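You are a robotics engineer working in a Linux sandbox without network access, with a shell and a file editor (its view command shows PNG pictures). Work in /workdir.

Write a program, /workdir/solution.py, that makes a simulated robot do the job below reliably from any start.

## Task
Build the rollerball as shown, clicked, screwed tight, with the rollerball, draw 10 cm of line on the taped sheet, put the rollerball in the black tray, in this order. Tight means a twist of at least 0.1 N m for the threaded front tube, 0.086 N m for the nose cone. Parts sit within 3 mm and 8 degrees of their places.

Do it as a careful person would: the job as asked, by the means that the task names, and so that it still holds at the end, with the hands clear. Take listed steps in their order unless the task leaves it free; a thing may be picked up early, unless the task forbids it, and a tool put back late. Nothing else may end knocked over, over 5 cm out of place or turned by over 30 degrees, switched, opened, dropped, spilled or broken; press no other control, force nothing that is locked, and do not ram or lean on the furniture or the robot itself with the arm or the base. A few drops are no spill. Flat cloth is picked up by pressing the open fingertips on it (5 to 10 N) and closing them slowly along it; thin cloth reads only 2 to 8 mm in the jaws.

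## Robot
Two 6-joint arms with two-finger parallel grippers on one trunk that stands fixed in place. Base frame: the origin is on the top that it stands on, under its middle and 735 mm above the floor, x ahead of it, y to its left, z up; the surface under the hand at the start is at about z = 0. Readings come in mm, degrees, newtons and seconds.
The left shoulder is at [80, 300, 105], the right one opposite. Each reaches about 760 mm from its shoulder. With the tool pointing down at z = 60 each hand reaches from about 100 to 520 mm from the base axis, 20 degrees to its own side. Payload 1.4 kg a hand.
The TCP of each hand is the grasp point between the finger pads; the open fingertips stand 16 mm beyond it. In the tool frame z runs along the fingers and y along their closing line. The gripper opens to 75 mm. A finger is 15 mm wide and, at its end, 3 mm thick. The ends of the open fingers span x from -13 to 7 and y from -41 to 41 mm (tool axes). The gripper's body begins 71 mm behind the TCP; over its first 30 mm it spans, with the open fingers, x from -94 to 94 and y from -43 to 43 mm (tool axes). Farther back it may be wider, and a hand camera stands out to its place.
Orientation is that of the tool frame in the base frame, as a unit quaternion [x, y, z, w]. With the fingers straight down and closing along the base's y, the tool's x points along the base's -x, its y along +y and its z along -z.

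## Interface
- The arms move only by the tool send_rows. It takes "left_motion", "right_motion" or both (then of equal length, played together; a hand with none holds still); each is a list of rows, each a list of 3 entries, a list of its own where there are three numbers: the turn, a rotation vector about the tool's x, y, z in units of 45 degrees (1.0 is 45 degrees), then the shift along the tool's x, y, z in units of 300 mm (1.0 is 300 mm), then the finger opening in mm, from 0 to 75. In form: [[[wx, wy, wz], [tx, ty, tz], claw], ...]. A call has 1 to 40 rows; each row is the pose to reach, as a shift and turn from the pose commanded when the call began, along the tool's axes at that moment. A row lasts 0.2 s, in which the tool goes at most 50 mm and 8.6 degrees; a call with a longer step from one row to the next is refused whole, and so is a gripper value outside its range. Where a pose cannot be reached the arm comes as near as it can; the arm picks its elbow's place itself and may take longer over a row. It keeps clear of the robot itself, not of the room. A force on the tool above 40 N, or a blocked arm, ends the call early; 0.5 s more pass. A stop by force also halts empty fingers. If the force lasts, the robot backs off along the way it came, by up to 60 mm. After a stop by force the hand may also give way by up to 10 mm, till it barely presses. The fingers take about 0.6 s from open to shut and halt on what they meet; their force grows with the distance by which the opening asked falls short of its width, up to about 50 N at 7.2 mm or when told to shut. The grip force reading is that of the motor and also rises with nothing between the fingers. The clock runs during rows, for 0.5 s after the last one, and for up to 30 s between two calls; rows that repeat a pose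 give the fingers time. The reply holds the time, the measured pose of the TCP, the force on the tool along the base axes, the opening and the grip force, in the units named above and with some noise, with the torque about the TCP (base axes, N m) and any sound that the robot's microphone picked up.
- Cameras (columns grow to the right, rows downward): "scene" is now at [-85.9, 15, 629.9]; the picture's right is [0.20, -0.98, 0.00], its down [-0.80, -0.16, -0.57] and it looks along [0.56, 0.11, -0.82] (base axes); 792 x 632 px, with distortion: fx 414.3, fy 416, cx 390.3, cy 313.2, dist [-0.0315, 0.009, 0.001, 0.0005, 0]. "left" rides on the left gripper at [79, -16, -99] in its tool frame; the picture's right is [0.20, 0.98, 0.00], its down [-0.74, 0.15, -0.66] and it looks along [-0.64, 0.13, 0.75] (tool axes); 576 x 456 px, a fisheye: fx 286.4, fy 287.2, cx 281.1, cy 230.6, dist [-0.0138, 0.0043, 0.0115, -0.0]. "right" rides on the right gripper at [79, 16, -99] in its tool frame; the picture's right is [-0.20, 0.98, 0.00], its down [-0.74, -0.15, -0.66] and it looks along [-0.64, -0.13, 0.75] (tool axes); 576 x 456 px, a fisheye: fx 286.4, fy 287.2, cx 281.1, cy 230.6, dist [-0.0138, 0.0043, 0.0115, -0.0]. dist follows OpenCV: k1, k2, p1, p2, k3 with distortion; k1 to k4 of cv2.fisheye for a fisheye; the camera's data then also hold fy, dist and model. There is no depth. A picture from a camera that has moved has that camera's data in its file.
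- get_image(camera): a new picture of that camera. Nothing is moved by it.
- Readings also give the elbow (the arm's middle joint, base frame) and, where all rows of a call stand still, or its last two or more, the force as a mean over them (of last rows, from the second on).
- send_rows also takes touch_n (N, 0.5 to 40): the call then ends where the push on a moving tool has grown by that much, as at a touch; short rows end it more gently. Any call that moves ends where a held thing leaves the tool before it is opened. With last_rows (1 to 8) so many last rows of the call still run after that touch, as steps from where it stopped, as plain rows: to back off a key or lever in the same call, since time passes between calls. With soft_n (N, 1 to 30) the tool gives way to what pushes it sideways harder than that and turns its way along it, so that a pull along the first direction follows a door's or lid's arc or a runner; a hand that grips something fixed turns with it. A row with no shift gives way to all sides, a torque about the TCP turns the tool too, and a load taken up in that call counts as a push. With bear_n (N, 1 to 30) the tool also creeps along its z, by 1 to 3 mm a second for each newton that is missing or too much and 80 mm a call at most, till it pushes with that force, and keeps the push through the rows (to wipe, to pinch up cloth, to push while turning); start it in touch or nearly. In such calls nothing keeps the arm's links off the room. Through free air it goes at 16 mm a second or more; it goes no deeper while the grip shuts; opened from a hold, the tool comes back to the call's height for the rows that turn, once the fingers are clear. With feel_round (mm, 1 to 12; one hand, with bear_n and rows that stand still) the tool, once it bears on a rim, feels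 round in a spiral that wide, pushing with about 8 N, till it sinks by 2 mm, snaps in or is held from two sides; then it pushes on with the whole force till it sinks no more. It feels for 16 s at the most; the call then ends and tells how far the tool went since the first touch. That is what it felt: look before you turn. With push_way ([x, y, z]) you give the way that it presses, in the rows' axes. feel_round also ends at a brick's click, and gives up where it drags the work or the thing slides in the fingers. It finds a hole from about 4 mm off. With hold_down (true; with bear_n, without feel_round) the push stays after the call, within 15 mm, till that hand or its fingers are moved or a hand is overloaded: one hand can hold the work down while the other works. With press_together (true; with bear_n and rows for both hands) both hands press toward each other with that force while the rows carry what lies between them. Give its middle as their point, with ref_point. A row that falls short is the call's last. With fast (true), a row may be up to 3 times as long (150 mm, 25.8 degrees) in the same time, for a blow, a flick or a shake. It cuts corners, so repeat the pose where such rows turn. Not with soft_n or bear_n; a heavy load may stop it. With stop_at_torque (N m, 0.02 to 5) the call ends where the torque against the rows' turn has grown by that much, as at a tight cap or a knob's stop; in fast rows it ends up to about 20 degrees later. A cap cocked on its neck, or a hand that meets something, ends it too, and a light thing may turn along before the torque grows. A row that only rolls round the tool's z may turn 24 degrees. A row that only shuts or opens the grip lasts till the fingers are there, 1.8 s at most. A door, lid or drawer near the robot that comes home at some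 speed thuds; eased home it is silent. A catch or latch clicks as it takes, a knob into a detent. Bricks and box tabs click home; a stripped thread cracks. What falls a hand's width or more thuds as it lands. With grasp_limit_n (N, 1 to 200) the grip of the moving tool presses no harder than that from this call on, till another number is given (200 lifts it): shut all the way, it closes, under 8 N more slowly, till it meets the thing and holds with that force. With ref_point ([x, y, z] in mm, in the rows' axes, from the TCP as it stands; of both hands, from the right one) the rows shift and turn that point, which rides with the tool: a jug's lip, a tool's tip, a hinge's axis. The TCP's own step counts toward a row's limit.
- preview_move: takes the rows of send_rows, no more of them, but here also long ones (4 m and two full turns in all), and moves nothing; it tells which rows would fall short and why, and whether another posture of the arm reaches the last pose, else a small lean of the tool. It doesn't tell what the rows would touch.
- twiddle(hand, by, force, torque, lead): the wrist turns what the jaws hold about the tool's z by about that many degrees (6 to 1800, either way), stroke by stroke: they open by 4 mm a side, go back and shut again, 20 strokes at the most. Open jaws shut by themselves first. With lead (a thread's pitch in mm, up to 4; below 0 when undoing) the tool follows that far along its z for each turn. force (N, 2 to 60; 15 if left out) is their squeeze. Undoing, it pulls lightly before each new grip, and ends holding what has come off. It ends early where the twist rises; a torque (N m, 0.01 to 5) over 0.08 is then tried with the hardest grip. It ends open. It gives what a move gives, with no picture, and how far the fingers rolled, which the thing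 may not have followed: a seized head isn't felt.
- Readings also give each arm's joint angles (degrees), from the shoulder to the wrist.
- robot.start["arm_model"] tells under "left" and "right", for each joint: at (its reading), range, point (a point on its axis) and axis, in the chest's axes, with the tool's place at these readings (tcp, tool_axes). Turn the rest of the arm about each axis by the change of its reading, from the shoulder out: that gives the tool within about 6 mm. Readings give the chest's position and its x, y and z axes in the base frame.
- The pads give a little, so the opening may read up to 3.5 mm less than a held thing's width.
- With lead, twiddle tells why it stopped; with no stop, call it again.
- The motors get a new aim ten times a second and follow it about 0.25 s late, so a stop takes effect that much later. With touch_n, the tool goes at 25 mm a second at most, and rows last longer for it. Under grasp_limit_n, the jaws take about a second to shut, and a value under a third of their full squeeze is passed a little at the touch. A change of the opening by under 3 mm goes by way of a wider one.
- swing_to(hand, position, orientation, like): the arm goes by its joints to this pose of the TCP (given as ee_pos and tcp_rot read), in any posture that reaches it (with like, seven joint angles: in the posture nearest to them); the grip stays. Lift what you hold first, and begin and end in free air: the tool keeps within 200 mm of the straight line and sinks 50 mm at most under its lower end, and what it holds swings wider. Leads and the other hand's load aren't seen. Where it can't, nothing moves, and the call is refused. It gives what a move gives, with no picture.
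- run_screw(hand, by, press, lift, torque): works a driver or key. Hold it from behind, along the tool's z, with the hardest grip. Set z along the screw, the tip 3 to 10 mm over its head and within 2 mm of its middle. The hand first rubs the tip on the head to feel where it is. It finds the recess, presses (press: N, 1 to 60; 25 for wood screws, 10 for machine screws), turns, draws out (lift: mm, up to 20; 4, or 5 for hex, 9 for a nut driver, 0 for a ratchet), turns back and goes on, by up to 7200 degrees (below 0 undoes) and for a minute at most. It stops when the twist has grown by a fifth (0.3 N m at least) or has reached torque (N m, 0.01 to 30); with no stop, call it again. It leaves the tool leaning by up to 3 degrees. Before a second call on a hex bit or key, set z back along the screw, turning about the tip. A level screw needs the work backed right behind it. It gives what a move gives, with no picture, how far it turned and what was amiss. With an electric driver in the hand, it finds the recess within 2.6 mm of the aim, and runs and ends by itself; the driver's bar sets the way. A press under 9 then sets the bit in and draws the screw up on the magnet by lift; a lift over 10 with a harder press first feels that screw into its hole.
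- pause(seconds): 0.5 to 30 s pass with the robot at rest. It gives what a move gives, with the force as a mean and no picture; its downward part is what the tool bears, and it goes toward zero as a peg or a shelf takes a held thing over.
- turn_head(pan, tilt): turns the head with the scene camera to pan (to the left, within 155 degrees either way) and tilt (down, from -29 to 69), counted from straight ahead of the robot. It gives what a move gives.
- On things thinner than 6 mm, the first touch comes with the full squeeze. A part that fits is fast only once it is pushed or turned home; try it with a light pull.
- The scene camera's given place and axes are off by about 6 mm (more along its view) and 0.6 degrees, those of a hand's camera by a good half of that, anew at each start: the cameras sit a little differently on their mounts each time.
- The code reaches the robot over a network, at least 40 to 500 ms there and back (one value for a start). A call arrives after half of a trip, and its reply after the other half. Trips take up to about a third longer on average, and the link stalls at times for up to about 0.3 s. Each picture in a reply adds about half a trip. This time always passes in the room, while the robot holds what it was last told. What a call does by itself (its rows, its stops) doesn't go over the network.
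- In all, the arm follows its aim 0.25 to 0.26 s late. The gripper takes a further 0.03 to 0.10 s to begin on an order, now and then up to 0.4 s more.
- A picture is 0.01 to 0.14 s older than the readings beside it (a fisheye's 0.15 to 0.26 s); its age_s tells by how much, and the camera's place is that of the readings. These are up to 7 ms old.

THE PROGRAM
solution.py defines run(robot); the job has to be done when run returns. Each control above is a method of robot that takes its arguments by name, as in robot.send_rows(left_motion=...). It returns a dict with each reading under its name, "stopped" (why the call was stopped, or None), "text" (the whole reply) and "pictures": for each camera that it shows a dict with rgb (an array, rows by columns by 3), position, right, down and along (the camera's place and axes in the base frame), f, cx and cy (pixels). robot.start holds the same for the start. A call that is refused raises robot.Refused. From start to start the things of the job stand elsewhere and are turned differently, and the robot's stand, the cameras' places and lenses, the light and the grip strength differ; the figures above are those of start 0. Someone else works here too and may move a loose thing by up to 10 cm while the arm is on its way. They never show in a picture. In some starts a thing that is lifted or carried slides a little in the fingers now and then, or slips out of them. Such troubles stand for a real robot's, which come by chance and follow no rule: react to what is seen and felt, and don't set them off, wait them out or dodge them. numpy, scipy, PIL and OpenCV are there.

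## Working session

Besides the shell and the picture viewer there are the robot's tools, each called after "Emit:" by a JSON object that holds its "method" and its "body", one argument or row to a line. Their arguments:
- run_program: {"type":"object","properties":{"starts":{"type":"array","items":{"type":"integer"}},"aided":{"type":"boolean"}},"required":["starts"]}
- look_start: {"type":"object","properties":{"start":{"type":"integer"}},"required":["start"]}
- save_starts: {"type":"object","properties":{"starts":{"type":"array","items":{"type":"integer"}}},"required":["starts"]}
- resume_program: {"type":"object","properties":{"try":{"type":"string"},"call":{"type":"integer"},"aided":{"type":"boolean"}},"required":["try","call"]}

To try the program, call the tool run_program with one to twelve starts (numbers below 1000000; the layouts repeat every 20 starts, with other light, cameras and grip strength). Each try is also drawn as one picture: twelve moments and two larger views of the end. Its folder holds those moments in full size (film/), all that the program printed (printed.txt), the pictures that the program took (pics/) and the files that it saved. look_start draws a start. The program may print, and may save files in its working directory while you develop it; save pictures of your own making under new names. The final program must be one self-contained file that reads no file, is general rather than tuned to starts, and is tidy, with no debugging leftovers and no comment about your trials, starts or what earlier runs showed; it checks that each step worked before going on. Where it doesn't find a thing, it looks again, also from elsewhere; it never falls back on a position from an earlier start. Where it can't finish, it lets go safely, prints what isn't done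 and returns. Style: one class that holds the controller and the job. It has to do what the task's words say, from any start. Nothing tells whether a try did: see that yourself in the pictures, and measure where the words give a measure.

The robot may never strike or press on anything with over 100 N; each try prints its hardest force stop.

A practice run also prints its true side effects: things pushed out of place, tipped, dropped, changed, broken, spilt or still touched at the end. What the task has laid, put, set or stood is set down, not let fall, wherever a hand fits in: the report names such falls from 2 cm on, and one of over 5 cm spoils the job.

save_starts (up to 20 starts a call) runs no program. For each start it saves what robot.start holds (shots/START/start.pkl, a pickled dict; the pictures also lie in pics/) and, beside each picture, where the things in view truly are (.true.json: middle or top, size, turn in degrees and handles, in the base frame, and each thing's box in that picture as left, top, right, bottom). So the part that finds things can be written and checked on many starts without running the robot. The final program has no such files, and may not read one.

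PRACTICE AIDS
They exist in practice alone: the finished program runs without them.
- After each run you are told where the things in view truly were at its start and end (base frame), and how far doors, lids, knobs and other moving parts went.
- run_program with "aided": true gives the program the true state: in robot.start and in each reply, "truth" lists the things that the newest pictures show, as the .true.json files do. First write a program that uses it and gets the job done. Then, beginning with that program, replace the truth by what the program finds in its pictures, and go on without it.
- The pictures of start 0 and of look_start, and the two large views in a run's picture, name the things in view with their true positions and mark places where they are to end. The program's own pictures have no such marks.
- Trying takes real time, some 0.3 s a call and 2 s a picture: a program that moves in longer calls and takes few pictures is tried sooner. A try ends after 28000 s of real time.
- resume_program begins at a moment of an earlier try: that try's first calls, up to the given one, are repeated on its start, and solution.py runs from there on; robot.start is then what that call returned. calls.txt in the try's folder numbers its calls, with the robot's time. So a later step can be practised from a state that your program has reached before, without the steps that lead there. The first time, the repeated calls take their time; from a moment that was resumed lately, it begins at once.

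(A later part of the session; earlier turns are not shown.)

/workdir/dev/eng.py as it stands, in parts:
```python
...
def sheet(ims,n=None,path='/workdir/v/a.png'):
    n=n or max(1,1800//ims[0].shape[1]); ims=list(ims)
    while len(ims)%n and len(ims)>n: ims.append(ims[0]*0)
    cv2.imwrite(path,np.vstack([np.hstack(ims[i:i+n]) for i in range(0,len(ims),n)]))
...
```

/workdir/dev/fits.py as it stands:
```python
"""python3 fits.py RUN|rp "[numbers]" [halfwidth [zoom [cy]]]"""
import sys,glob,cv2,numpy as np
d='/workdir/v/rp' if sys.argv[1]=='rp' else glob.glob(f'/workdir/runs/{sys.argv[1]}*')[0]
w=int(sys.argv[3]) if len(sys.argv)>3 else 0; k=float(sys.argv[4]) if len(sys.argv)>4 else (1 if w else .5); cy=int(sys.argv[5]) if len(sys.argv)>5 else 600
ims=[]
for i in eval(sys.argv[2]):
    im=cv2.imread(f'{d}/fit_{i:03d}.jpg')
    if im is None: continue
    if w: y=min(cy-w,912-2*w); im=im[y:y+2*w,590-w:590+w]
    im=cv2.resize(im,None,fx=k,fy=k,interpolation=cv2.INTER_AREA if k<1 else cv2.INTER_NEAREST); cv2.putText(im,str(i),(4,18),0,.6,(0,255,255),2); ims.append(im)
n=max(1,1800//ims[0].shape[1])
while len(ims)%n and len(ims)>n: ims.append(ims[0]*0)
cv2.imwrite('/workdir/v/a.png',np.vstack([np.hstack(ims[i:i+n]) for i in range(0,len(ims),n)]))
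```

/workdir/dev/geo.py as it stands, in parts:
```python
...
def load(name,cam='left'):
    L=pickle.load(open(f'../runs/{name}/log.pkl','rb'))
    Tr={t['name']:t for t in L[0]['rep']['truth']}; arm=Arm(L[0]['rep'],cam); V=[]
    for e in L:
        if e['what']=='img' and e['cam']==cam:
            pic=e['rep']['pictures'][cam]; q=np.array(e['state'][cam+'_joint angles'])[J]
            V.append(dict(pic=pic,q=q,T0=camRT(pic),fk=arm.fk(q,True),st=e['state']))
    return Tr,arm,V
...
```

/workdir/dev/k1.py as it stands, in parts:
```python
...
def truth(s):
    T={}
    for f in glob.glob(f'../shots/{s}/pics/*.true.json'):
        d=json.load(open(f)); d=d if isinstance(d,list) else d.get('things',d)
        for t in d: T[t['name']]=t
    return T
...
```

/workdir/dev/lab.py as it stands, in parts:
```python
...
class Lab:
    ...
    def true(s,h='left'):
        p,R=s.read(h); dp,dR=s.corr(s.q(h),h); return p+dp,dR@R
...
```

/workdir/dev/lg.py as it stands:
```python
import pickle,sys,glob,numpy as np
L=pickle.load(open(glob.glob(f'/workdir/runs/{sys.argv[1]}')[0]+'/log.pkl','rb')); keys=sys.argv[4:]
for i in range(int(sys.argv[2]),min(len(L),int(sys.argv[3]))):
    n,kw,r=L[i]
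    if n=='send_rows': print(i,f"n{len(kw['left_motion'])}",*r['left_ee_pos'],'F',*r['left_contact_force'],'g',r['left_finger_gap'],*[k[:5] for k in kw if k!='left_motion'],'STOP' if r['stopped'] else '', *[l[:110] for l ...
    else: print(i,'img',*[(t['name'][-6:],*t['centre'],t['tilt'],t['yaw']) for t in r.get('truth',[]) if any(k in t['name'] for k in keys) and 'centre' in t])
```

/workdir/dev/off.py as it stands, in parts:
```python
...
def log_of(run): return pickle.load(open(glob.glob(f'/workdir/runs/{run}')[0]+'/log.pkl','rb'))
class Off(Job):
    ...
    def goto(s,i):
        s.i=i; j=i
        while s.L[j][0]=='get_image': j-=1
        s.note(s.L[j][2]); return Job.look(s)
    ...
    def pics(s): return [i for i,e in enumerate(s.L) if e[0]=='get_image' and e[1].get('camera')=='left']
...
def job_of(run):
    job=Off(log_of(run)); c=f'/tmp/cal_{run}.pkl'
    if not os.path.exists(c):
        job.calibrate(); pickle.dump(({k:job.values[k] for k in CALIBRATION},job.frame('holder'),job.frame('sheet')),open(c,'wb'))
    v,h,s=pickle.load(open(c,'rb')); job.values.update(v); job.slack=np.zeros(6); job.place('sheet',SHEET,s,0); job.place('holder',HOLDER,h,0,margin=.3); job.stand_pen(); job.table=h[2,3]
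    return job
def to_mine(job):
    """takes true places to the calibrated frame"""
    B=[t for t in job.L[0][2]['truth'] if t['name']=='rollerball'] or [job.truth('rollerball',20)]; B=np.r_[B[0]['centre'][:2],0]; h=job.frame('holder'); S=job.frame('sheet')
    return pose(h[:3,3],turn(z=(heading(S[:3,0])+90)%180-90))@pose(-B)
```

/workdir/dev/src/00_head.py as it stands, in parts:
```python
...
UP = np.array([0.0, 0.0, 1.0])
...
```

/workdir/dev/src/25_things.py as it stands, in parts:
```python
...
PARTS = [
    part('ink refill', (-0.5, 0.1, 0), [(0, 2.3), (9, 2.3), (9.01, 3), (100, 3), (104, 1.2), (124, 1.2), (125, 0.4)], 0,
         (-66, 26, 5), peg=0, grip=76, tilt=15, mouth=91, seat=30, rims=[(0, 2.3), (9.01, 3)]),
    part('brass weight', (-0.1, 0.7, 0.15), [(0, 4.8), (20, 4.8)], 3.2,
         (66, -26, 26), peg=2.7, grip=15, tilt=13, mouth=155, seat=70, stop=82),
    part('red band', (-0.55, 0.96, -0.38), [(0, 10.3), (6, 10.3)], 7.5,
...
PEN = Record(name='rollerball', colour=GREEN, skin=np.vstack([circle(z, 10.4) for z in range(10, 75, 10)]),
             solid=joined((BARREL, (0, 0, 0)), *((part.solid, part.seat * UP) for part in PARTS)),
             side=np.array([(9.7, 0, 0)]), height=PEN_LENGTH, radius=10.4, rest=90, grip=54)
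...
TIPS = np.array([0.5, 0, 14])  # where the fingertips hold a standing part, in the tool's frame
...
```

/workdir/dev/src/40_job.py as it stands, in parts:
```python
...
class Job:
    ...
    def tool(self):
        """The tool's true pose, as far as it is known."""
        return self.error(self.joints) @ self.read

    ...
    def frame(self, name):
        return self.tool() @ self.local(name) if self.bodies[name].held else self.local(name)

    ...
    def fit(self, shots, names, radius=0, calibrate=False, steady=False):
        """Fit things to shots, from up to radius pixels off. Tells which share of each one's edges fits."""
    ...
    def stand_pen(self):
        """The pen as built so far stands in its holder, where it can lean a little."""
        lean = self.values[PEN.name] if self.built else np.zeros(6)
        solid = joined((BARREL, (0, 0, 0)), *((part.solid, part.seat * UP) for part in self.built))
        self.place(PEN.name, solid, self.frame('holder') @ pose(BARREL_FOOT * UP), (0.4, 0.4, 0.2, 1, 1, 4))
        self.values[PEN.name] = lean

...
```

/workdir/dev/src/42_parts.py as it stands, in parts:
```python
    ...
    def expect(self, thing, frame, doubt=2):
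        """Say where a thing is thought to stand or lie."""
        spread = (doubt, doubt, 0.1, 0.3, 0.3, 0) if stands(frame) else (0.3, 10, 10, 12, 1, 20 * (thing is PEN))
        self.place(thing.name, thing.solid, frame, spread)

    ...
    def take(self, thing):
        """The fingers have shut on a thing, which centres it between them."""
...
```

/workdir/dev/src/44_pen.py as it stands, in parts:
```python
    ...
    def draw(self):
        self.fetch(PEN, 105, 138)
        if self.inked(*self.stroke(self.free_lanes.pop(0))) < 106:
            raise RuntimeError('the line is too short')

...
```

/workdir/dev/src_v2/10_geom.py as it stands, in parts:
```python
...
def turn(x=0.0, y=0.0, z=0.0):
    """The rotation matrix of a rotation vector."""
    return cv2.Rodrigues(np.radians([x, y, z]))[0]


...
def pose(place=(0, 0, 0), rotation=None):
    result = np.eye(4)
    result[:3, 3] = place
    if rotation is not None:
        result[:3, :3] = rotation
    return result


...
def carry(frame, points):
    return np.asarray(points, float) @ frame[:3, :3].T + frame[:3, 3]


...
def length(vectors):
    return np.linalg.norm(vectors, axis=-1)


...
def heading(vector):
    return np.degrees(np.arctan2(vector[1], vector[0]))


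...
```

View /workdir/runs/031_start207/film.png

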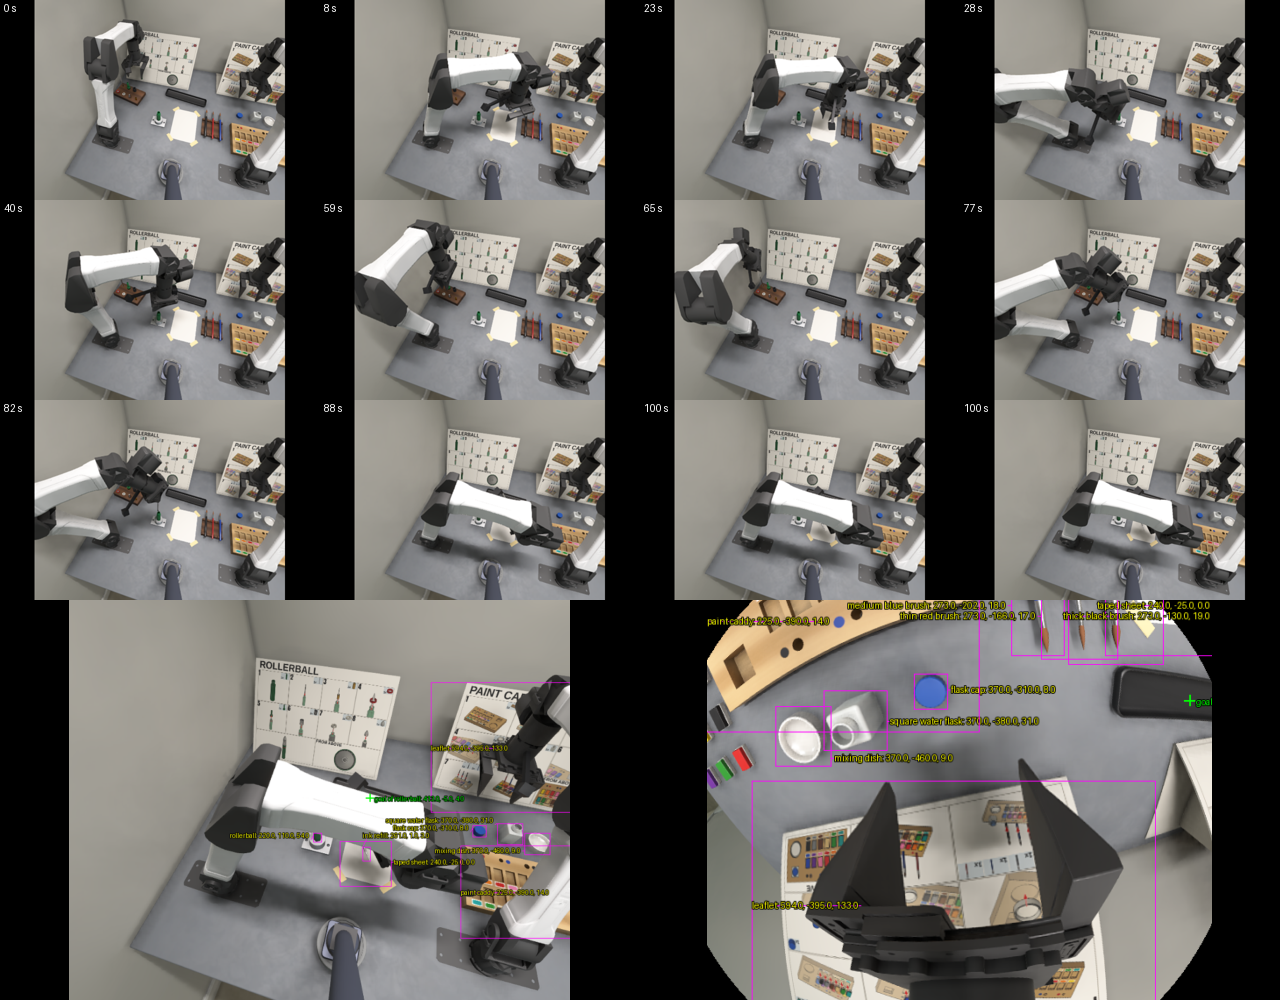

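```bash
cd /workdir/dev; python3 - <<'EOF'
from k1 import truth
import pickle,json,glob
for n in range(20):
    B=truth(n)['rollerball']['centre']; L=[]
    for f in glob.glob(f'/workdir/shots/{n}/pics/*true.json'):
        d=json.load(open(f)); d=d if isinstance(d,list) else d.get('things',d)
        L+=[(round(t['centre'][0]-B[0]),round(t['centre'][1]-B[1]),t['yaw'],t.get('size')) for t in d if t['name']=='leaflet' and t['centre'][1]>-150]
    print(n,L[:1],end=' ; ')
EOF
echo; cut -c1-230 ../runs/031_start213/out.txt | sed 's/array//g; s/np.float..//g' | grep -v "^  fit" | head -12; grep "^  fit" ../runs/031_start213/out.txt | head -4; echo;  cut -c1-230 ../runs/031_start218/out.txt | sed 's/array//g; s/np.float..//g' | grep -v "^  fit" | head -30; python3 fits.py 031_start213 "[11,12,13,14,15,16]"
```

```text
0 [(315, 68, -91.0, [420.0, 193.0, 265.0])] ; 1 [] ; 2 [] ; 3 [] ; 4 [] ; 5 [] ; 6 [] ; 7 [(354, 88, -90.0, [420.0, 193.0, 265.0])] ; 8 [] ; 9 [] ; 10 [] ; 11 [] ; 12 [] ; 13 [(337, 76, -85.0, [420.0, 193.0, 265.0])] ; 14 [] ; 15 [] ; 16 [] ; 17 [] ; 18 [] ; 19 [(374, -505, -90.0, [420.0, 193.0, 265.0])] ; 
NOTE plan {'white ring': 'mid', 'rollerball': 'mid', 'nose cone': 'lift'}
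Trouble: the ink refill is not where it was expected.
NOTE recover ink refill c 28 fit 15 
  votes [(([298., 338.,   4.]), (0.52)), (([238., 447.,   4.]), (0.25)), (([374., 456.,   4.]), (0.22)), (([518., 303.,   4.]), (0.18))]
  inspect efill [295. 376.  29.] -73 -0.03 [([0.27, 0.13, 1.34, 1.  ]), ([0.28, 0.13, 1.6 , 1.  ])]
  inspect efill [297. 296.  29.] 75 -0.34 [([0.13, 0.22, 1.87, 1.  ]), ([0.1 , 0.24, 1.85, 1.  ])]
  votes [(([238., 447.,   4.]), (0.25)), (([374., 456.,   4.]), (0.22)), (([518., 303.,   4.]), (0.18)), (([556., 336.,   4.]), (0.13))]
Trouble: the arm has no room for a step.
NOTE recover ink refill c 45 fit 66 
  votes [(([303., 325.,   5.]), (0.37)), (([449., 305.,   4.]), (0.17)), (([233., 447.,   4.]), (0.13)), (([192., 450.,   4.]), (0.1))]
  inspect efill [288. 368.  29.] -74 -0.11 [([0.24, 0.22, 1.16, 1.  ]), ([0.28, 0.26, 1.28, 1.  ])]
  inspect efill [289. 403.  29.] -80 -0.17 [([0.17, 0.19, 1.42, 1.  ]), ([0.19, 0.19, 1.39, 1.  ])]
  fit12 c25 sheet 0.07 holder 0.76 slack [-0.82 -0.62  0.34  1.2   0.35 -0.52]
  fit15 c28 board 0.41 refill 0.13 slack [ 0.05  0.02  0.09  0.06 -0.11 -0.01]
  fit16 c32 sheet 0.98 holder 0.00 slack [-0.11  0.35  0.52  0.24  0.75 -0.38]
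  fit19 c32 refill 0.19 slack [-0.11  0.35  0.52  0.24  0.75 -0.38]

NOTE plan {'ink refill': 'mid', 'white ring': 'mid', 'red band': 'lift'}
  inspect efill [280. 209.  39.] S -0.18 [([0.15, 0.32, 1.21, 0.69]), ([0.11, 0.22, 1.01, 0.69])]
  NEG ink refill False
NOTE drop ink refill mid [330. 334. 110.]
Trouble: the ink refill slipped from the fingers.
NOTE recover ink refill c 43 fit 19 
  votes [(([297., 358.,  26.]), (0.43)), (([359., 418.,   4.]), (0.21)), (([554., 204.,   4.]), (0.08)), (([562., 364.,   4.]), (0.04))]
  inspect efill [247. 421.  26.] -58 0.04 [([0.42, 0.21, 1.  , 1.  ]), ([0.33, 0.25, 1.08, 1.  ])]
  inspect efill [333. 441.  26.] -111 -0.3 [([0.17, 0.29, 1.06, 1.  ]), ([0.13, 0.3 , 1.59, 1.  ])]
  votes [(([352., 418.,   4.]), (0.21)), (([321., 319.,  26.]), (0.13)), (([262., 456.,  26.]), (0.06)), (([400., 371.,  26.]), (0.01))]
  inspect efill [302. 402.   4.] 8 -0.05 [([0.07, 0.18, 0.68, 0.37]), ([0.19, 0.27, 0.79, 0.13])]
  inspect efill [413. 392.  26.] 172 -0.2 [([0.12, 0.26, 0.3 , 0.86]), ([0.13, 0.23, 0.93, 0.96])]
  votes [(([268., 271.,   4.]), (0.4)), (([381., 330.,   6.]), (0.22)), (([321., 319.,  26.]), (0.13)), (([551., 193.,   4.]), (0.08))]
  votes [(([282., 363.,  26.]), (0.23)), (([553., 343.,   4.]), (0.21)), (([554., 204.,   4.]), (0.08)), (([399., 382.,  26.]), (0.04))]
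  inspect efill [253. 408.  26.] -58 -0.07 [([0.3 , 0.24, 1.2 , 1.  ]), ([0.34, 0.31, 1.1 , 1.  ])]
  votes [(([381., 330.,   6.]), (0.22)), (([551., 318.,   3.]), (0.15)), (([554., 204.,   4.]), (0.08)), (([399., 382.,  26.]), (0.04))]
  inspect efill [425. 299.  26.] 110 -0.16 [([0.12, 0.2 , 0.18, 1.  ]), ([0.16, 0.2 , 0.27, 1.  ])]
  inspect efill [410. 317.  26.] 109 -0.2 [([0.12, 0.21, 0.74, 1.  ]), ([0.12, 0.21, 1.16, 1.  ])]
  inspect efill [283. 299.  26.] 18 -0.24 [([0.13, 0.23, 1.18, 1.  ]), ([0.12, 0.25, 1.15, 1.  ])]
  votes [(([552., 354.,   4.]), (0.21)), (([321., 319.,  26.]), (0.13)), (([551., 193.,   4.]), (0.08)), (([562., 364.,   4.]), (0.04))]
  inspect efill [663. 308.   4.] 162 -0.38 [([0.31, 0.32, 2.85, 1.  ]), ([0.14, 0.26, 1.94, 1.  ])]
Trouble: the ink refill was not found.
NOTE recover ink refill c 112 fit 113 
  votes [(([288., 299.,   4.]), (0.19)), (([364., 427.,   4.]), (0.09)), (([389., 369.,  26.]), (0.05)), (([338., 474.,  26.]), (0.0))]
  inspect efill [323. 293.   4.] 115 -0.16 [([0.19, 0.22, 0.74, 1.  ]), ([0.18, 0.26, 0.91, 0.98])]
  inspect efill [373. 274.   4.] 137 -0.19 [([0.09, 0.25, 1.16, 0.92]), ([0.19, 0.25, 0.88, 0.76])]
  votes [(([557., 233.,   3.]), (0.12)), (([401., 370.,  26.]), (0.06)), (([400., 365.,  26.]), (0.05)), (([371., 145.,   4.]), (0.0))]
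  votes [(([299., 344.,  26.]), (0.41)), (([404., 371.,  26.]), (0.13)), (([364., 427.,   4.]), (0.13)), (([321., 319.,  26.]), (0.11))]
  inspect efill [247. 419.  26.] -56 -0.02 [([0.39, 0.21, 1.35, 1.  ]), ([0.34, 0.29, 1.15, 1.  ])]
  inspect efill [298. 445.  26.] -84 -0.3 [([0.13, 0.28, 1.26, 1.  ]), ([0.15, 0.31, 1.54, 0.95])]
```

View /workdir/v/a.png

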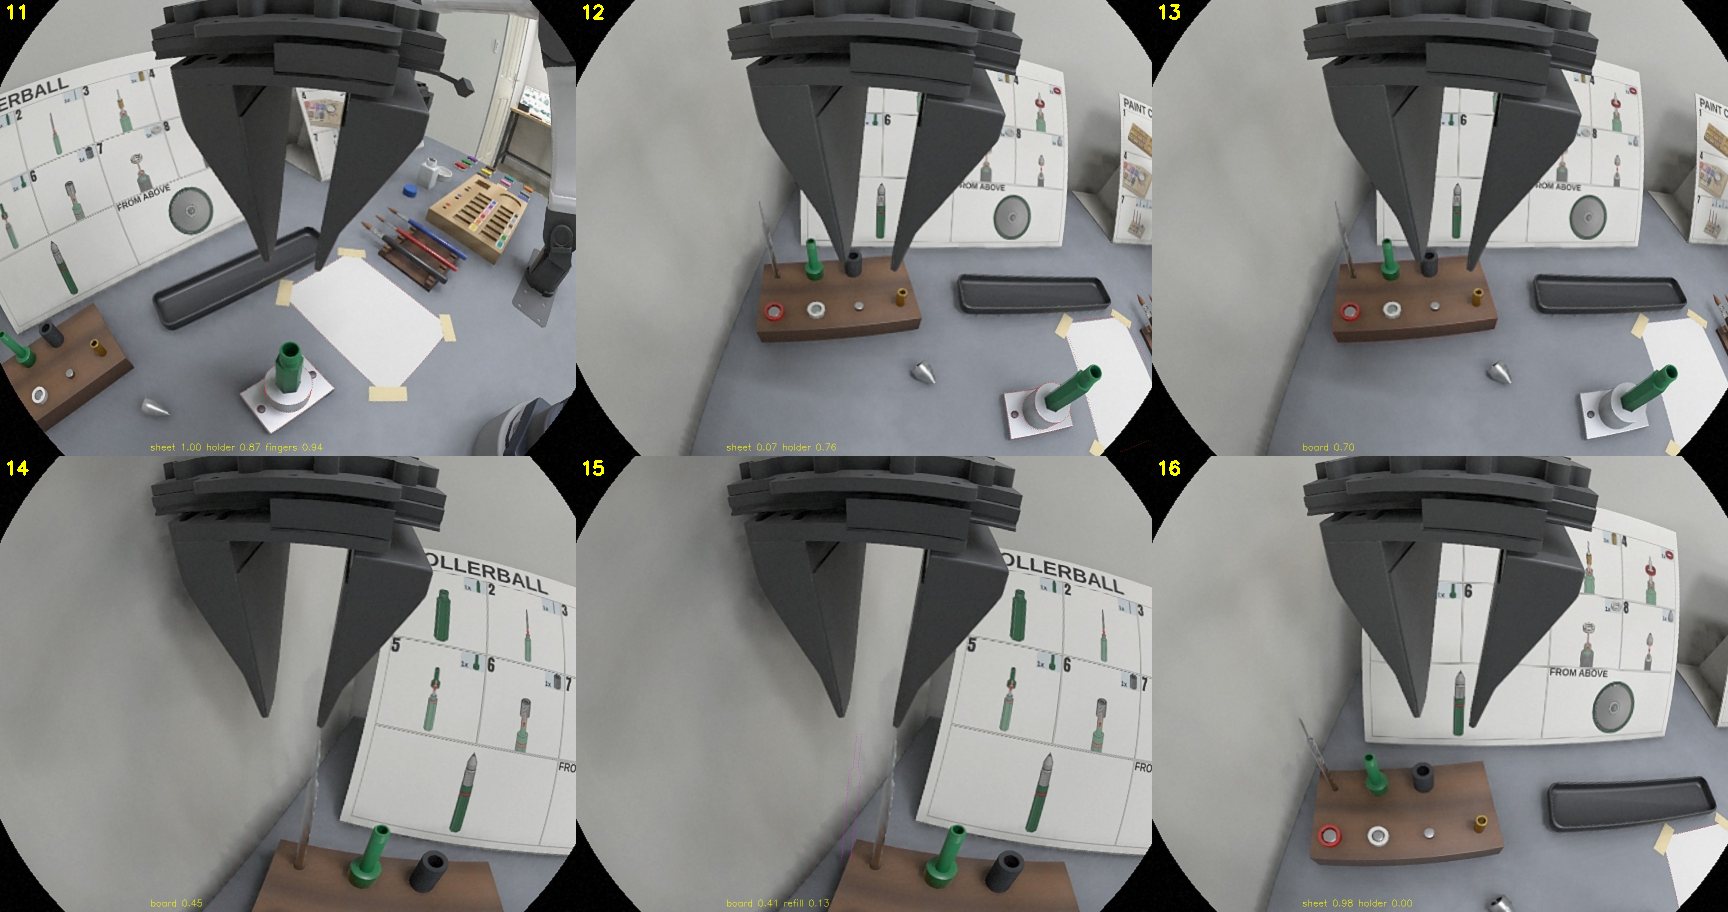

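```bash
cd /workdir/dev; python3 - <<'EOF'
from off import *
L=log_of('031_start218')
P=[i for i,e in enumerate(L) if e[0]=='get_image' and 43<i<112]
print([(i,np.round(L[i][2]['pictures']['left']['position']).tolist()) for i in P])
job=job_of('031_start218')
ims=[draw(job.goto(i),[],k=1) for i in P[:4]+P[12:14]]
sheet(ims,3)
EOF
grep -v "^  fit" ../runs/031_start201/out.txt | sed 's/array//g; s/np.float..//g' | cut -c1-200 | sed -n 8,45p
```

```text
[(46, [217.0, 336.0, 283.0]), (48, [208.0, 274.0, 282.0]), (50, [288.0, 341.0, 279.0]), (52, [284.0, 271.0, 281.0]), (56, [211.0, 375.0, 190.0]), (60, [248.0, 286.0, 191.0]), (64, [268.0, 418.0, 169.0]), (68, [312.0, 341.0, 167.0]), (71, [212.0, 210.0, 286.0]), (73, [287.0, 202.0, 281.0]), (75, [139.0, 226.0, 283.0]), (77, [220.0, 138.0, 284.0]), (80, [210.0, 333.0, 168.0]), (84, [209.0, 207.0, 168.0]), (88, [198.0, 373.0, 190.0]), (92, [236.0, 290.0, 188.0]), (95, [288.0, 126.0, 274.0]), (97, [159.0, 151.0, 283.0]), (100, [300.0, 358.0, 172.0]), (104, [323.0, 268.0, 171.0]), (108, [452.0, 379.0, 162.0])]
NOTE drop brass weight lift [370. 310.  44.]
Trouble: the brass weight slipped from the fingers.
NOTE recover brass weight c 79 fit 26 
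  votes [(([372., 310.,  28.]), (1.64)), (([366., 307.,  36.]), (1.63)), (([376., 309.,  28.]), (1.61)), (([363., 304.,  36.]), (0.85))]
  inspect eight [368. 309.  23.] S 0.32 [([0.6 , 0.16, 1.38, 1.  ]), ([0.6 , 0.13, 1.07, 1.  ])]
  inspect eight [371. 309.  23.] S 0.28 [([0.61, 0.16, 1.42, 1.  ]), ([0.57, 0.13, 1.36, 1.  ])]
  inspect eight [367. 306.  28.] 62 -0.07 [([0.28, 0.2 , 1.77, 1.  ]), ([0.25, 0.13, 1.17, 1.  ])]
NOTE  -> [368. 310.  33.] S ([362.0, 309.0, 36.0], 0, -89.0)
  held eight 0.6 0.59 [ 3.5  0.3 28. ] 15.4 8.4
  held eight 0.65 0.63 [ 3.3  0.3 28. ] 14.9 8.4
  eight [ 1.9 -0.9 68.8] [-0.5  0.3  0.7 -0.2  3.1  0. ] 8.4
  held eight 0.72 0.61 [ 3.2  0.3 28.1] 14.6 8.4
  held eight 0.47 0.54 [ 2.5  0.3 28.4] 12.9 8.4
  eight [-1.5  1.9  4.4] [ 0.4  0.3  0.5 -0.5  1.1  0. ] 8.4
  held eight 0.65 0.56 [ 3.   0.2 28.6] 12.9 8.4
  eight [-2.8  1.5  4.4] [-0.2  0.2  0.2 -0.1  1.1  0. ] 8.4
  held eight 0.65 0.52 [ 3.   0.2 28.7] 12.6 8.4
  eight [-2.8  1.4  4.2] [-0.1  0.2  0.2 -0.1  0.8  0. ] 8.4
  held eight 0.65 0.53 [ 3.   0.2 28.6] 12.7 8.4
  eight [-2.6  1.6  4.2] [-0.1  0.2  0.2 -0.2  0.9  0. ] 8.4
  held eight 0.74 0.58 [ 3.   0.3 28.6] 12.9 8.4
  eight [-3.   1.7  4.2] [-0.1  0.3  0.3 -0.2  1.   0. ] 8.4
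  held eight 0.67 0.51 [ 3.   0.2 28.6] 12.7 8.4
  eight [-3.   1.5  4.3] [-0.1  0.2  0.2 -0.1  0.9  0. ] 8.4
  held eight 0.68 0.54 [ 3.   0.2 28.6] 12.8 8.4
  eight [-3.   1.6  4.3] [-0.1  0.2  0.2 -0.1  1.   0. ] 8.4
Trouble: the brass weight did not go on.
NOTE recover brass weight c 153 fit 130 held
NOTE  -> [276. 162. 178.] S ([263.0, 164.0, 109.0], 1, -123.0)
  held eight 0.62 0.59 [ 3.4  0.3 28. ] 15.1 8.4
  held eight 0.67 0.62 [ 3.2  0.3 28.1] 14.6 8.4
  held eight 0.67 0.6 [ 3.2  0.3 28.1] 14.9 8.4
  eight [ 0.9 -1.1 68.9] [-0.4  0.3  0.7 -0.2  3.1  0. ] 8.4
  held eight 0.69 0.62 [ 3.1  0.3 28.2] 14.7 8.4
  held eight 0.57 0.52 [ 3.1  0.3 28.5] 13.5 8.4
  eight [-1.9  2.8  4.5] [-0.2  0.3  0.4 -0.3  1.7  0. ] 8.4
  held eight 0.72 0.58 [ 3.1  0.3 28.5] 14.0 8.4
  eight [-2.1  2.3  4.3] [-0.2  0.3  0.4 -0.4  2.2  0. ] 8.4
```

View /workdir/v/a.png

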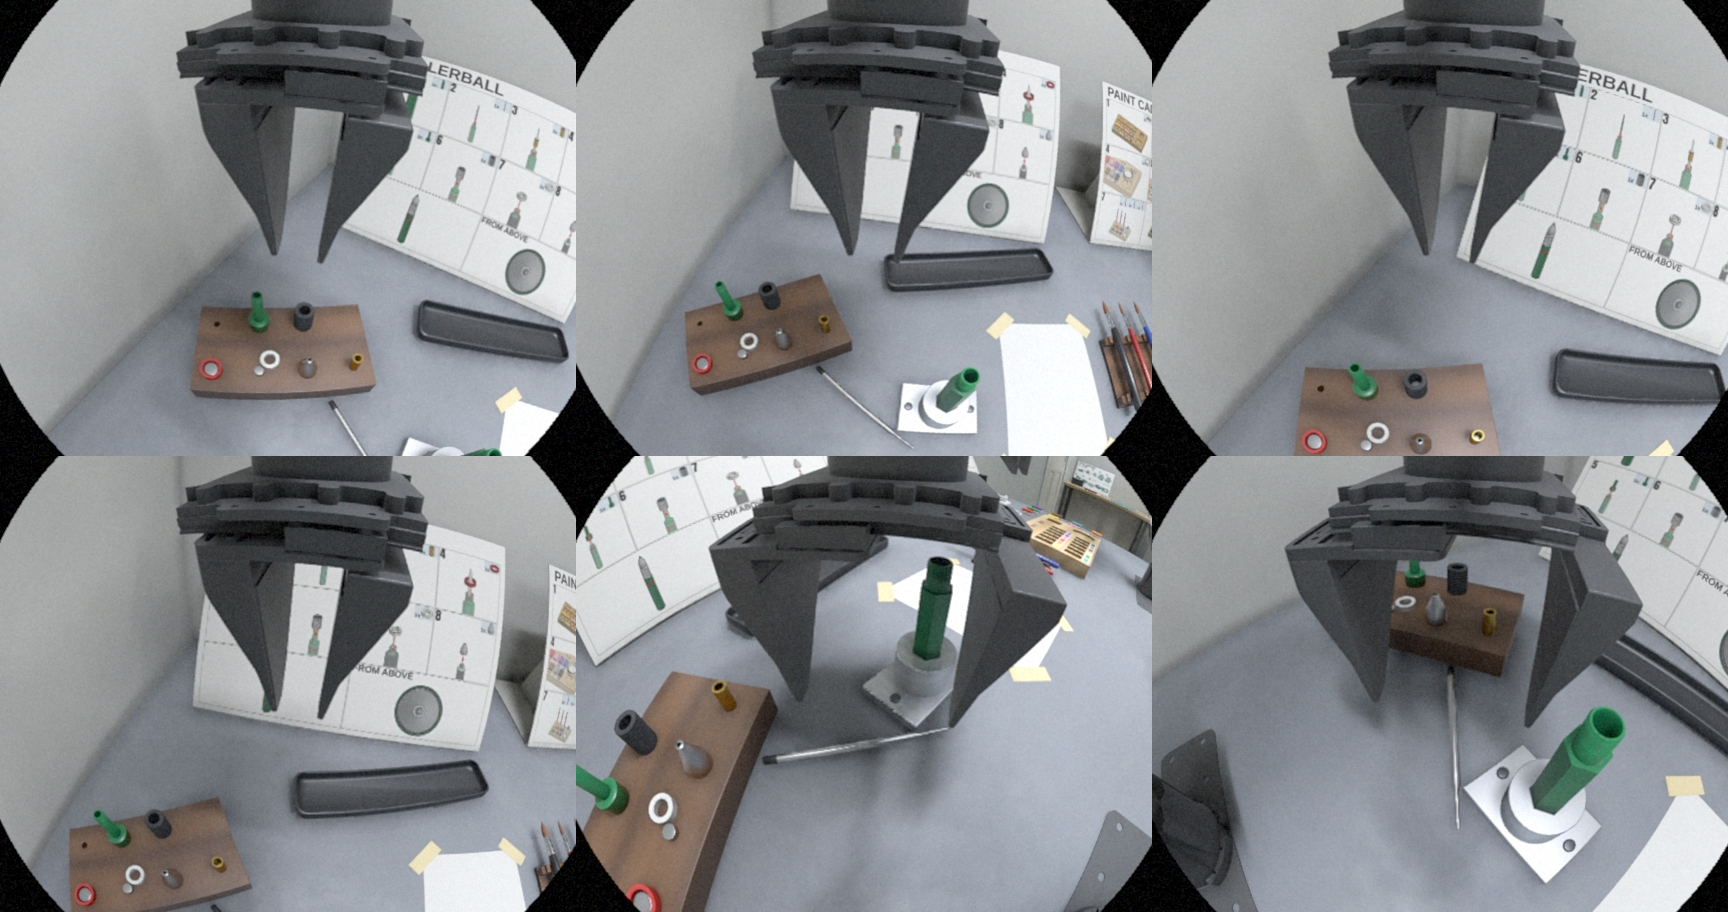

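```bash
cd /workdir/dev; python3 lg.py 031_start201 100 128 brass rollerball | cut -c1-150; grep "  eight\|  efill" ../runs/031_start203/out.txt ../runs/029_start1*/out.txt | cut -c9-120
```

```text
100 img ('weight', 362.0, 309.0, 36.0, 0, -89.0) ('erball', 270.0, 160.0, 54.0, 0, -90.0)
101 n2 361.8 309.1 54.4 F 0.8 0.1 0.2 g 25.2 
102 img ('weight', 362.0, 309.0, 36.0, 0, -89.0) ('erball', 270.0, 160.0, 54.0, 0, -90.0)
103 n2 363.1 309.3 51.9 F -0.2 0.8 0.3 g 25.2 
104 n2 363.5 309.9 51.7 F 1.7 0.6 0.9 g 25.2 
105 n2 362.0 310.6 48.0 F 0.2 -0.4 1.3 g 25.2 touch 
106 n3 362.5 310.4 48.1 F -1.5 -0.6 1.1 g 8.4 grasp 
107 n4 362.4 311.1 73.0 F -0.7 -0.7 -0.6 g 8.4 
108 n6 360.9 311.6 195.3 F -2.9 -0.1 -2.4 g 8.4 
109 n7 271.9 167.4 204.1 F 0.4 0.1 0.1 g 8.4 
110 n2 270.6 165.0 196.8 F 2.1 -1.2 0.5 g 8.4 
111 n2 271.5 165.6 196.9 F -0.8 1.4 -1.2 g 8.4 
112 img ('weight', 267.0, 162.0, 184.0, 2, -123.0) ('erball', 270.0, 160.0, 54.0, 0, -90.0)
113 n2 270.5 165.5 193.9 F 1.6 -0.5 0.9 g 8.4 touch 
114 n2 270.1 165.5 185.6 F -1.4 1.9 -0.8 g 8.4 touch STOP
115 n2 270.9 165.0 185.6 F -1.7 0.9 -1.9 g 8.4 touch STOP
116 img ('weight', 267.0, 161.0, 173.0, 2, -123.0) ('erball', 270.0, 160.0, 54.0, 0, -90.0)
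117 n2 270.2 165.4 190.2 F -1.0 0.4 -1.4 g 8.4 
118 n2 268.9 166.0 193.7 F -0.9 0.6 -0.6 g 8.4 
119 img ('weight', 265.0, 162.0, 181.0, 1, -123.0) ('erball', 270.0, 160.0, 54.0, 0, -90.0)
120 n2 269.2 165.8 182.3 F 1.1 -0.9 0.1 g 8.4 touch 
121 n2 269.0 165.5 170.8 F 1.6 -0.1 1.4 g 8.4 touch 
122 n2 270.5 166.0 158.8 F -0.3 -0.9 1.0 g 8.4 touch 
123 n2 269.6 166.8 146.8 F 1.4 -0.3 1.6 g 8.4 touch 
124 n2 269.1 165.8 134.8 F 0.1 0.7 1.5 g 8.4 touch 
125 n2 268.6 166.3 123.1 F 0.9 -0.3 -0.1 g 8.4 touch 
126 n2 268.8 166.2 122.4 F -1.2 0.3 0.5 g 8.4 touch STOP
127 n2 267.7 166.9 122.1 F -1.7 1.4 0.1 g 8.4 touch STOP
031_start203/out.txt:  efill [-0.4  0.3 -2.2] [-0.2 -0.  -0.2  0.3 -1.7  0. ] 4.8
031_start203/out.txt:  eight [ 2.4 -1.7 -2.2] [0. 0. 0. 0. 0. 0.] 8.4
029_start100/out.txt:  efill [ 1.9 -1.  -1.7] [-1.1  0.4 -0.4  0.5 -2.5  0. ] 4.7
029_start101/out.txt:  efill [ 3.2 -2.1 -1.7] [-0.2  0.  -0.  -0.3 -1.2 -0. ] 4.6
029_start101/out.txt:  eight [ 2.5 -0.9 -1.9] [ 0.3  0.   0.2 -0.   0.6  0. ] 8.5
029_start102/out.txt:  efill [ 1.5 -1.  -1.7] [ 0.  0.  0. -0.  0.  0.] 4.6
029_start102/out.txt:  eight [ 1.8 -0.8 -2.5] [ 0.3 -0.   0.2  0.   0.5 -0. ] 8.4
029_start104/out.txt:  efill [-0.2 -0.3 -1.2] [-0.  -0.  -0.   0.1 -0.1  0. ] 4.8
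029_start104/out.txt:  eight [ 0.6  0.1 -3. ] [ 0.4  0.   0.3 -0.   0.6  0. ] 8.5
029_start105/out.txt:  efill [ 1.2 -0.6 -2.7] [ 0.3 -0.  -0.   0.2  1.2 -0. ] 4.8
029_start105/out.txt:  eight [ 1.6 -0.2 -2.8] [ 0.  -0.1 -0.1  0.2 -0.  -0. ] 8.4
029_start107/out.txt:  efill [ 2.1 -2.6 -1.1] [-0.1  0.1 -0.  -0.4 -0.7 -0. ] 4.7
029_start107/out.txt:  eight [ 2.2 -2.4 -2.5] [0. 0. 0. 0. 0. 0.] 8.3
029_start110/out.txt:  efill [ 0.8 -0.3 -2.8] [-0.2 -0.   0.   0.2 -0.7  0. ] 4.7
029_start110/out.txt:  eight [ 1.7 -0.1 -2.5] [ 0.2  0.1  0.2 -0.1  0.5  0. ] 8.5
029_start112/out.txt:  efill [ 3.7 -4.  -5. ] [-0.1  0.  -0.  -0.2 -0.4 -0. ] 4.7
029_start112/out.txt:  eight [ 0.6 -0.9  0.2] [ 0.1  0.2  0.2 -0.3  0.5  0. ] 8.6
029_start116/out.txt:  efill [ 0.1  0.  -2.3] [-0.1 -0.  -0.   0.1 -0.4  0. ] 4.5
029_start116/out.txt:  eight [ 0.4 -0.3 -2.1] [ 0.5 -0.   0.3  0.   0.8 -0. ] 8.4
029_start118/out.txt:  efill [-0.6  0.1 -2. ] [ 0.  -0.   0.2  0.1  0.2  0. ] 4.8
029_start118/out.txt:  eight [-0.1  0.5 -2.1] [-0.2  0.1 -0.  -0.2 -0.3 -0. ] 8.5
029_start119/out.txt:  efill [ 2.3  0.3 -2.4] [ 0.3 -0.  -0.  -0.2  0.8  0. ] 4.6
029_start119/out.txt:  eight [ 3.2  0.4 -2.5] [0. 0. 0. 0. 0. 0.] 8.6
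```

```bash
cd /workdir/dev; python3 fits.py 031_start201 "[121,122,123,124,125,126]" 280 1 630; grep "^  fit" ../runs/031_start201/out.txt | tail -40 | head -5;  ls ../runs/031_start201/fit_1[23]* | wc -l
```

```text
  fit21 c64 sheet 1.00 holder 0.91 board 0.40 slack [-0.02 -0.06  0.11  0.13 -0.19  0.25]
  fit22 c66 sheet 0.37 holder 0.74 board 0.40 slack [-0.64  0.06  0.05  0.1  -0.35  1.06]
  fit27 c83 sheet 0.81 holder 0.00 slack [ 0.07 -0.28 -0.39 -0.24 -0.47  0.32]
  fit29 c83 weight 0.27 slack [ 0.07 -0.28 -0.39 -0.24 -0.47  0.32]
  fit31 c83 weight 0.20 slack [ 0.07 -0.28 -0.39 -0.24 -0.47  0.32]
20
```

View /workdir/v/a.png

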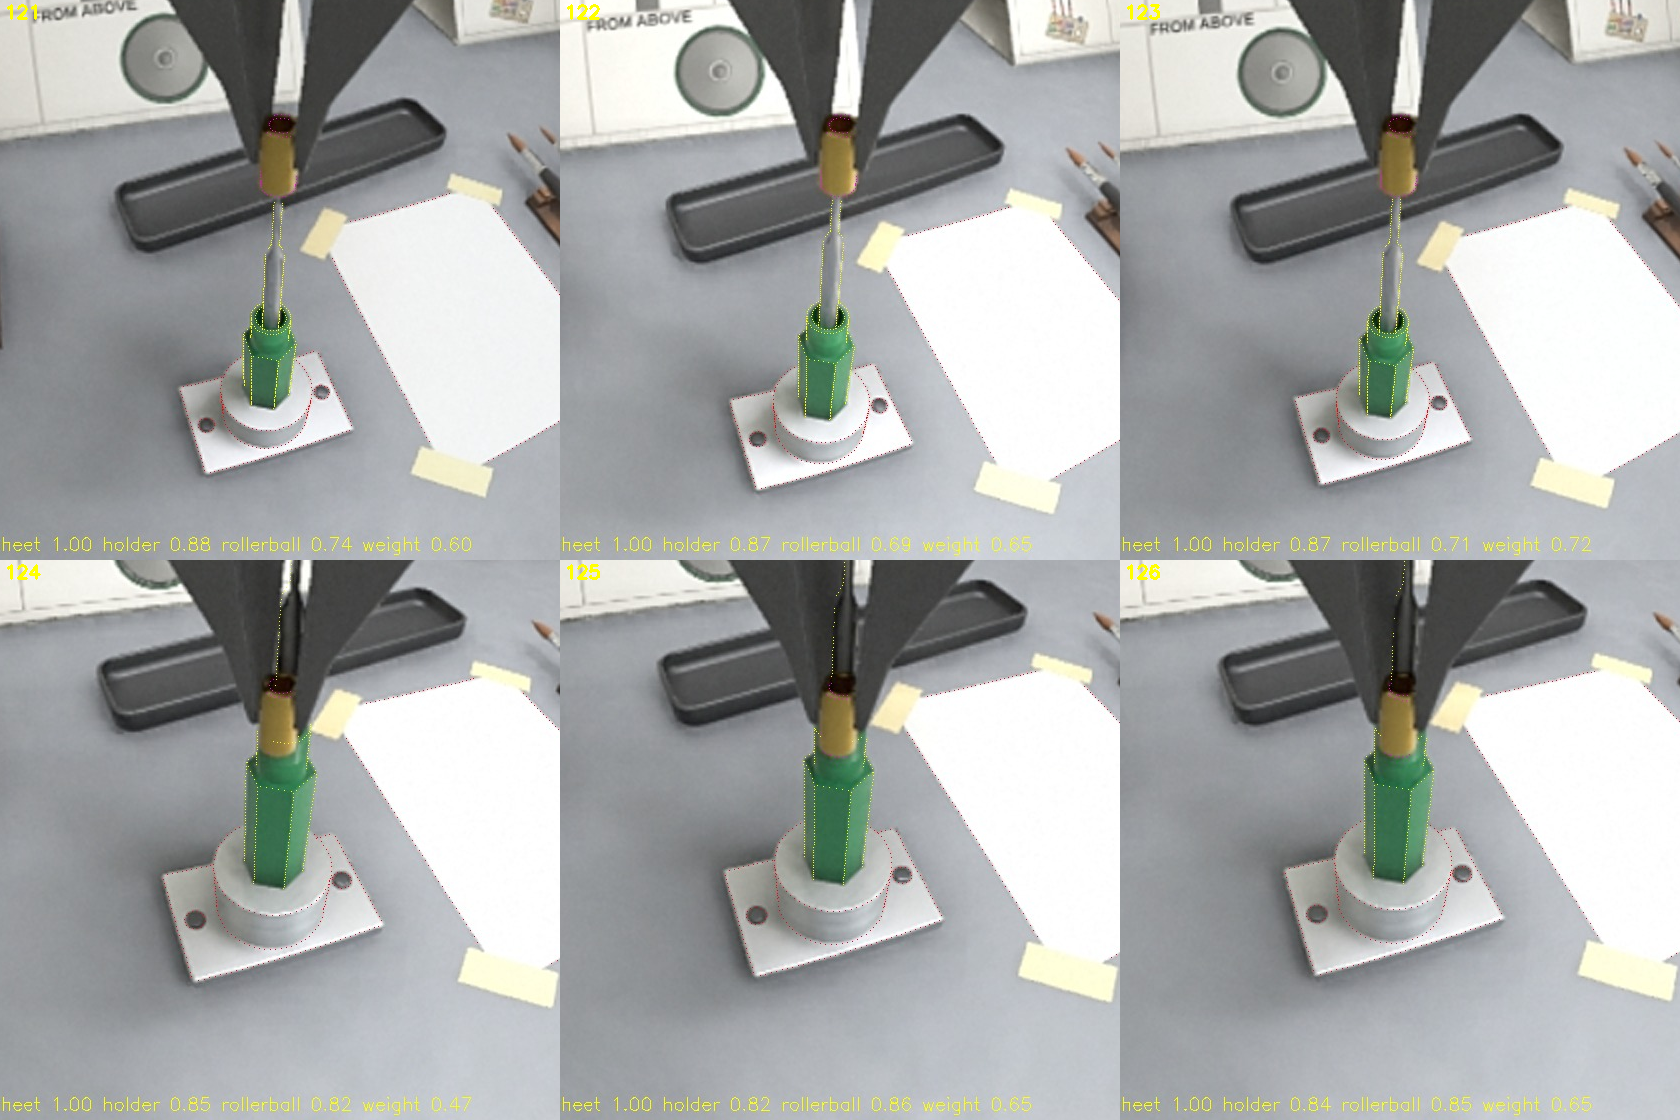

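```bash
cd /workdir/dev; cat > t12.py <<'EOF'
from off import *
TN={'brass weight':'brass balance weight'}
def aims(job):
    out=[]
    for i in job.pics()[10:]:
        T={t['name']:t for t in job.L[i][2].get('truth',[]) if 'centre' in t}
        if 'rollerball' not in T or T['rollerball']['tilt']>5 or T['rollerball']['centre'][2]>56: continue
        B=np.array(T['rollerball']['centre']); g=job.L[i-1][2].get('left_finger_gap',99)
        for k,p in enumerate(PARTS):
            t=T.get(TN.get(p.name,p.name))
            top=8+max([91]+[q.seat+q.height for q in PARTS[:k]])
            if t and abs(g-(2*p.radius-1.2))<1.3 and length(np.array(t['centre'][:2])-B[:2])<12 and -1<t['centre'][2]-p.height/2-top<14 and not any(o[1]==k for o in out): out.append((i,k,np.array(t['centre'])-B,T['rollerball']['tilt']))
    return out
if __name__=='__main__':
  for run in sys.argv[1:]:
    job=job_of(run); M=to_mine(job); rows={1:[],.3:[],.01:[]}; leans=[]
    for i,k,d,tl in aims(job):
        p=PARTS[k]; job.built=PARTS[:k]
        for sp in rows:
            job.slack=np.zeros(6); shot=job.goto(i); job.values[PEN.name]=np.zeros(6); job.stand_pen(); job.bodies[PEN.name].spread[3:5]=sp
            for q in PARTS: job.bodies.pop(q.name,None)
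            job.expect(p,pose(carry(job.tool(),TIPS)-p.grip*UP)); job.take(p)
            job.fit([shot],['sheet','holder'],radius=12); job.fit([shot],['sheet','holder',PEN.name,p.name],radius=6)
            c=carry(job.frame(p.name),p.height/2*UP); ax=carry(job.frame(PEN.name),(c[2]-8)*UP); R=turn(z=-heading(job.tool()[:3,1])+90)
            e=R@(c-ax-M[:3,:3]@d*[1,1,0]); rows[sp].append(e[:2])
            if sp==1: leans.append((R@(job.frame(PEN.name)[:3,2]))[0]*57.3)
    print(run[-3:],'mount',job.values['mount'][:3].round(1),'lean',np.round(leans,1))
    for sp,r in rows.items(): print('    ',sp,'x',np.array(r)[:,0].round(1),'y',np.array(r)[:,1].round(1))
EOF
(python3 t12.py 031_start201 029_start101 029_start102 029_start104 029_start107 > /tmp/o1 2>&1 & python3 t12.py 029_start110 029_start112 029_start116 029_start118 029_start119 031_start203 > /tmp/o2 2>&1; wait); cat /tmp/o1 /tmp/o2
```

```text
201 mount [ 0.8 -2.8 -7. ] lean [-0.3 -0.1]
     1 x [4.8 3.6] y [1.1 0.2]
     0.3 x [4.5 3.5] y [1.  0.1]
     0.01 x [4.4 3.4] y [0.4 0.1]
101 mount [-0.1  3.2 -0.6] lean [ 0.  -0.1 -0.5 -0.7  0.  -0.3 -0.2]
     1 x [3.1 2.1 1.5 3.1 1.8 0.6 1.5] y [ 0.7  0.5  0.7  0.6  0.6 -0.2 -0.6]
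     0.3 x [3.1 2.1 1.2 2.6 1.8 0.5 1.4] y [ 0.6  0.5  0.6  0.5  0.6 -0.2 -0.6]
     0.01 x [3.2 1.9 0.7 1.7 1.8 0.2 1.2] y [ 0.1  0.5  0.6  0.4  0.5 -0.3 -0.7]
102 mount [ 2.5  3.4 -6.2] lean [-0.1 -0.2 -0.2 -0.6 -0.2 -0.4 -0.2]
     1 x [ 1.3  1.6  1.2  1.6  2.2 -0.1  0.4] y [ 0.3  0.5  0.6  0.3  0.2  0.3 -0.5]
     0.3 x [ 1.2  1.4  1.1  1.1  2.2 -0.2  0.4] y [ 0.2  0.5  0.6  0.2  0.2  0.3 -0.5]
     0.01 x [ 1.1  1.1  0.9  0.5  2.  -0.7  0.2] y [-0.1  0.5  0.6  0.1  0.1  0.3 -0.5]
104 mount [-0.8 -3.8 -4.7] lean [-0.1  0.  -0.3 -0.4 -0.  -0.3 -0.4]
     1 x [-0.1  0.4  0.7  1.8  1.   0.9  1.4] y [-0.2 -0.3  0.3  0.   0.6 -0.3  0.4]
     0.3 x [-0.2  0.5  0.5  1.4  1.   0.8  1.1] y [-0.3 -0.3  0.3 -0.   0.6 -0.4  0.4]
     0.01 x [-0.3  0.6  0.2  1.2  1.   0.5  0.8] y [-0.5 -0.4  0.3 -0.2  0.5 -0.5  0.2]
107 mount [ 0.8 -1.  -5.8] lean [-0.1 -0.  -0.2 -0.5 -0.2 -0.7 -0.6]
     1 x [2.  3.3 1.2 2.2 2.  0.7 2.3] y [ 0.3  0.6  0.1  0.6  0.6 -0.1 -0. ]
     0.3 x [1.8 3.3 1.  1.8 1.8 0.5 2. ] y [ 0.2  0.6  0.1  0.5  0.6 -0.1 -0.1]
     0.01 x [ 1.8  3.3  0.9  1.2  1.6 -0.2  1.3] y [-0.2  0.6  0.1  0.4  0.6 -0.2 -0.2]
110 mount [-2.2 -3.4  2.9] lean [ 0.3  0.1  0.3 -0.3  0.1 -0.  -0.4]
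     1 x [-0.3  2.2 -0.6  1.9  1.3  0.3  2. ] y [ 0.1  0.7 -0.5  0.5  0.3 -0.4 -0.4]
     0.3 x [-0.   2.3 -0.4  1.6  1.4  0.3  1.9] y [ 0.1  0.7 -0.4  0.5  0.3 -0.4 -0.4]
     0.01 x [ 0.2  2.4 -0.1  1.3  1.5  0.3  1.4] y [-0.1  0.7 -0.4  0.5  0.3 -0.4 -0.5]
112 mount [-0.6 -0.7  0.2] lean [ 0.1 -0. ]
     1 x [1.3 0.5] y [0.3 0.3]
     0.3 x [1.4 0.5] y [0.2 0.3]
     0.01 x [1.5 0.5] y [-0.1  0.2]
116 mount [-2.3 -1.8 -2.6] lean [ 0.2 -0.1 -0.6 -0.6  0.4 -0.4]
     1 x [1.8 1.1 2.6 3.3 0.8 0.7] y [ 1.3  0.  -0.1  1.2  0.1  0.1]
     0.3 x [1.9 1.  2.2 2.8 1.1 0.6] y [ 1.2 -0.  -0.2  1.1  0.1  0. ]
     0.01 x [2.1 0.9 1.6 2.1 1.6 0.2] y [ 0.9  0.  -0.2  1.   0.2 -0.1]
118 mount [1.  0.5 2.3] lean [ 0.  -0.4 -0.6 -0.5 -0.1]
     1 x [0.2 1.7 2.5 2.5 2.1] y [-0.3 -0.1  0.6 -0.1  0. ]
     0.3 x [0.2 1.4 2.2 2.  2.1] y [-0.3 -0.1  0.6 -0.2  0. ]
     0.01 x [0.3 1.  1.6 1.5 2. ] y [-0.5 -0.1  0.6 -0.3  0. ]
119 mount [ 1.8  3.4 -7.7] lean [ 0.2  0.2  0.  -0.   0.1 -0.1  0.1]
     1 x [0.8 1.9 0.4 0.3 0.8 0.7 1.1] y [ 0.  -0.3 -0.1 -0.3 -0.2 -0.2  0. ]
     0.3 x [0.9 2.2 0.5 0.3 0.9 0.7 1.1] y [ 0.1 -0.2 -0.1 -0.3 -0.1 -0.2  0. ]
     0.01 x [1.1 2.2 0.5 0.1 1.  0.6 1.1] y [ 0.3  0.1  0.2 -0.  -0.  -0.2  0.1]
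203 mount [ 1.  -4.5 -0.9] lean [0.3 0.2]
     1 x [2.9 3.4] y [0.1 0.7]
     0.3 x [3.2 3.6] y [0.1 0.7]
     0.01 x [3.4 3.7] y [0.2 0.9]
```

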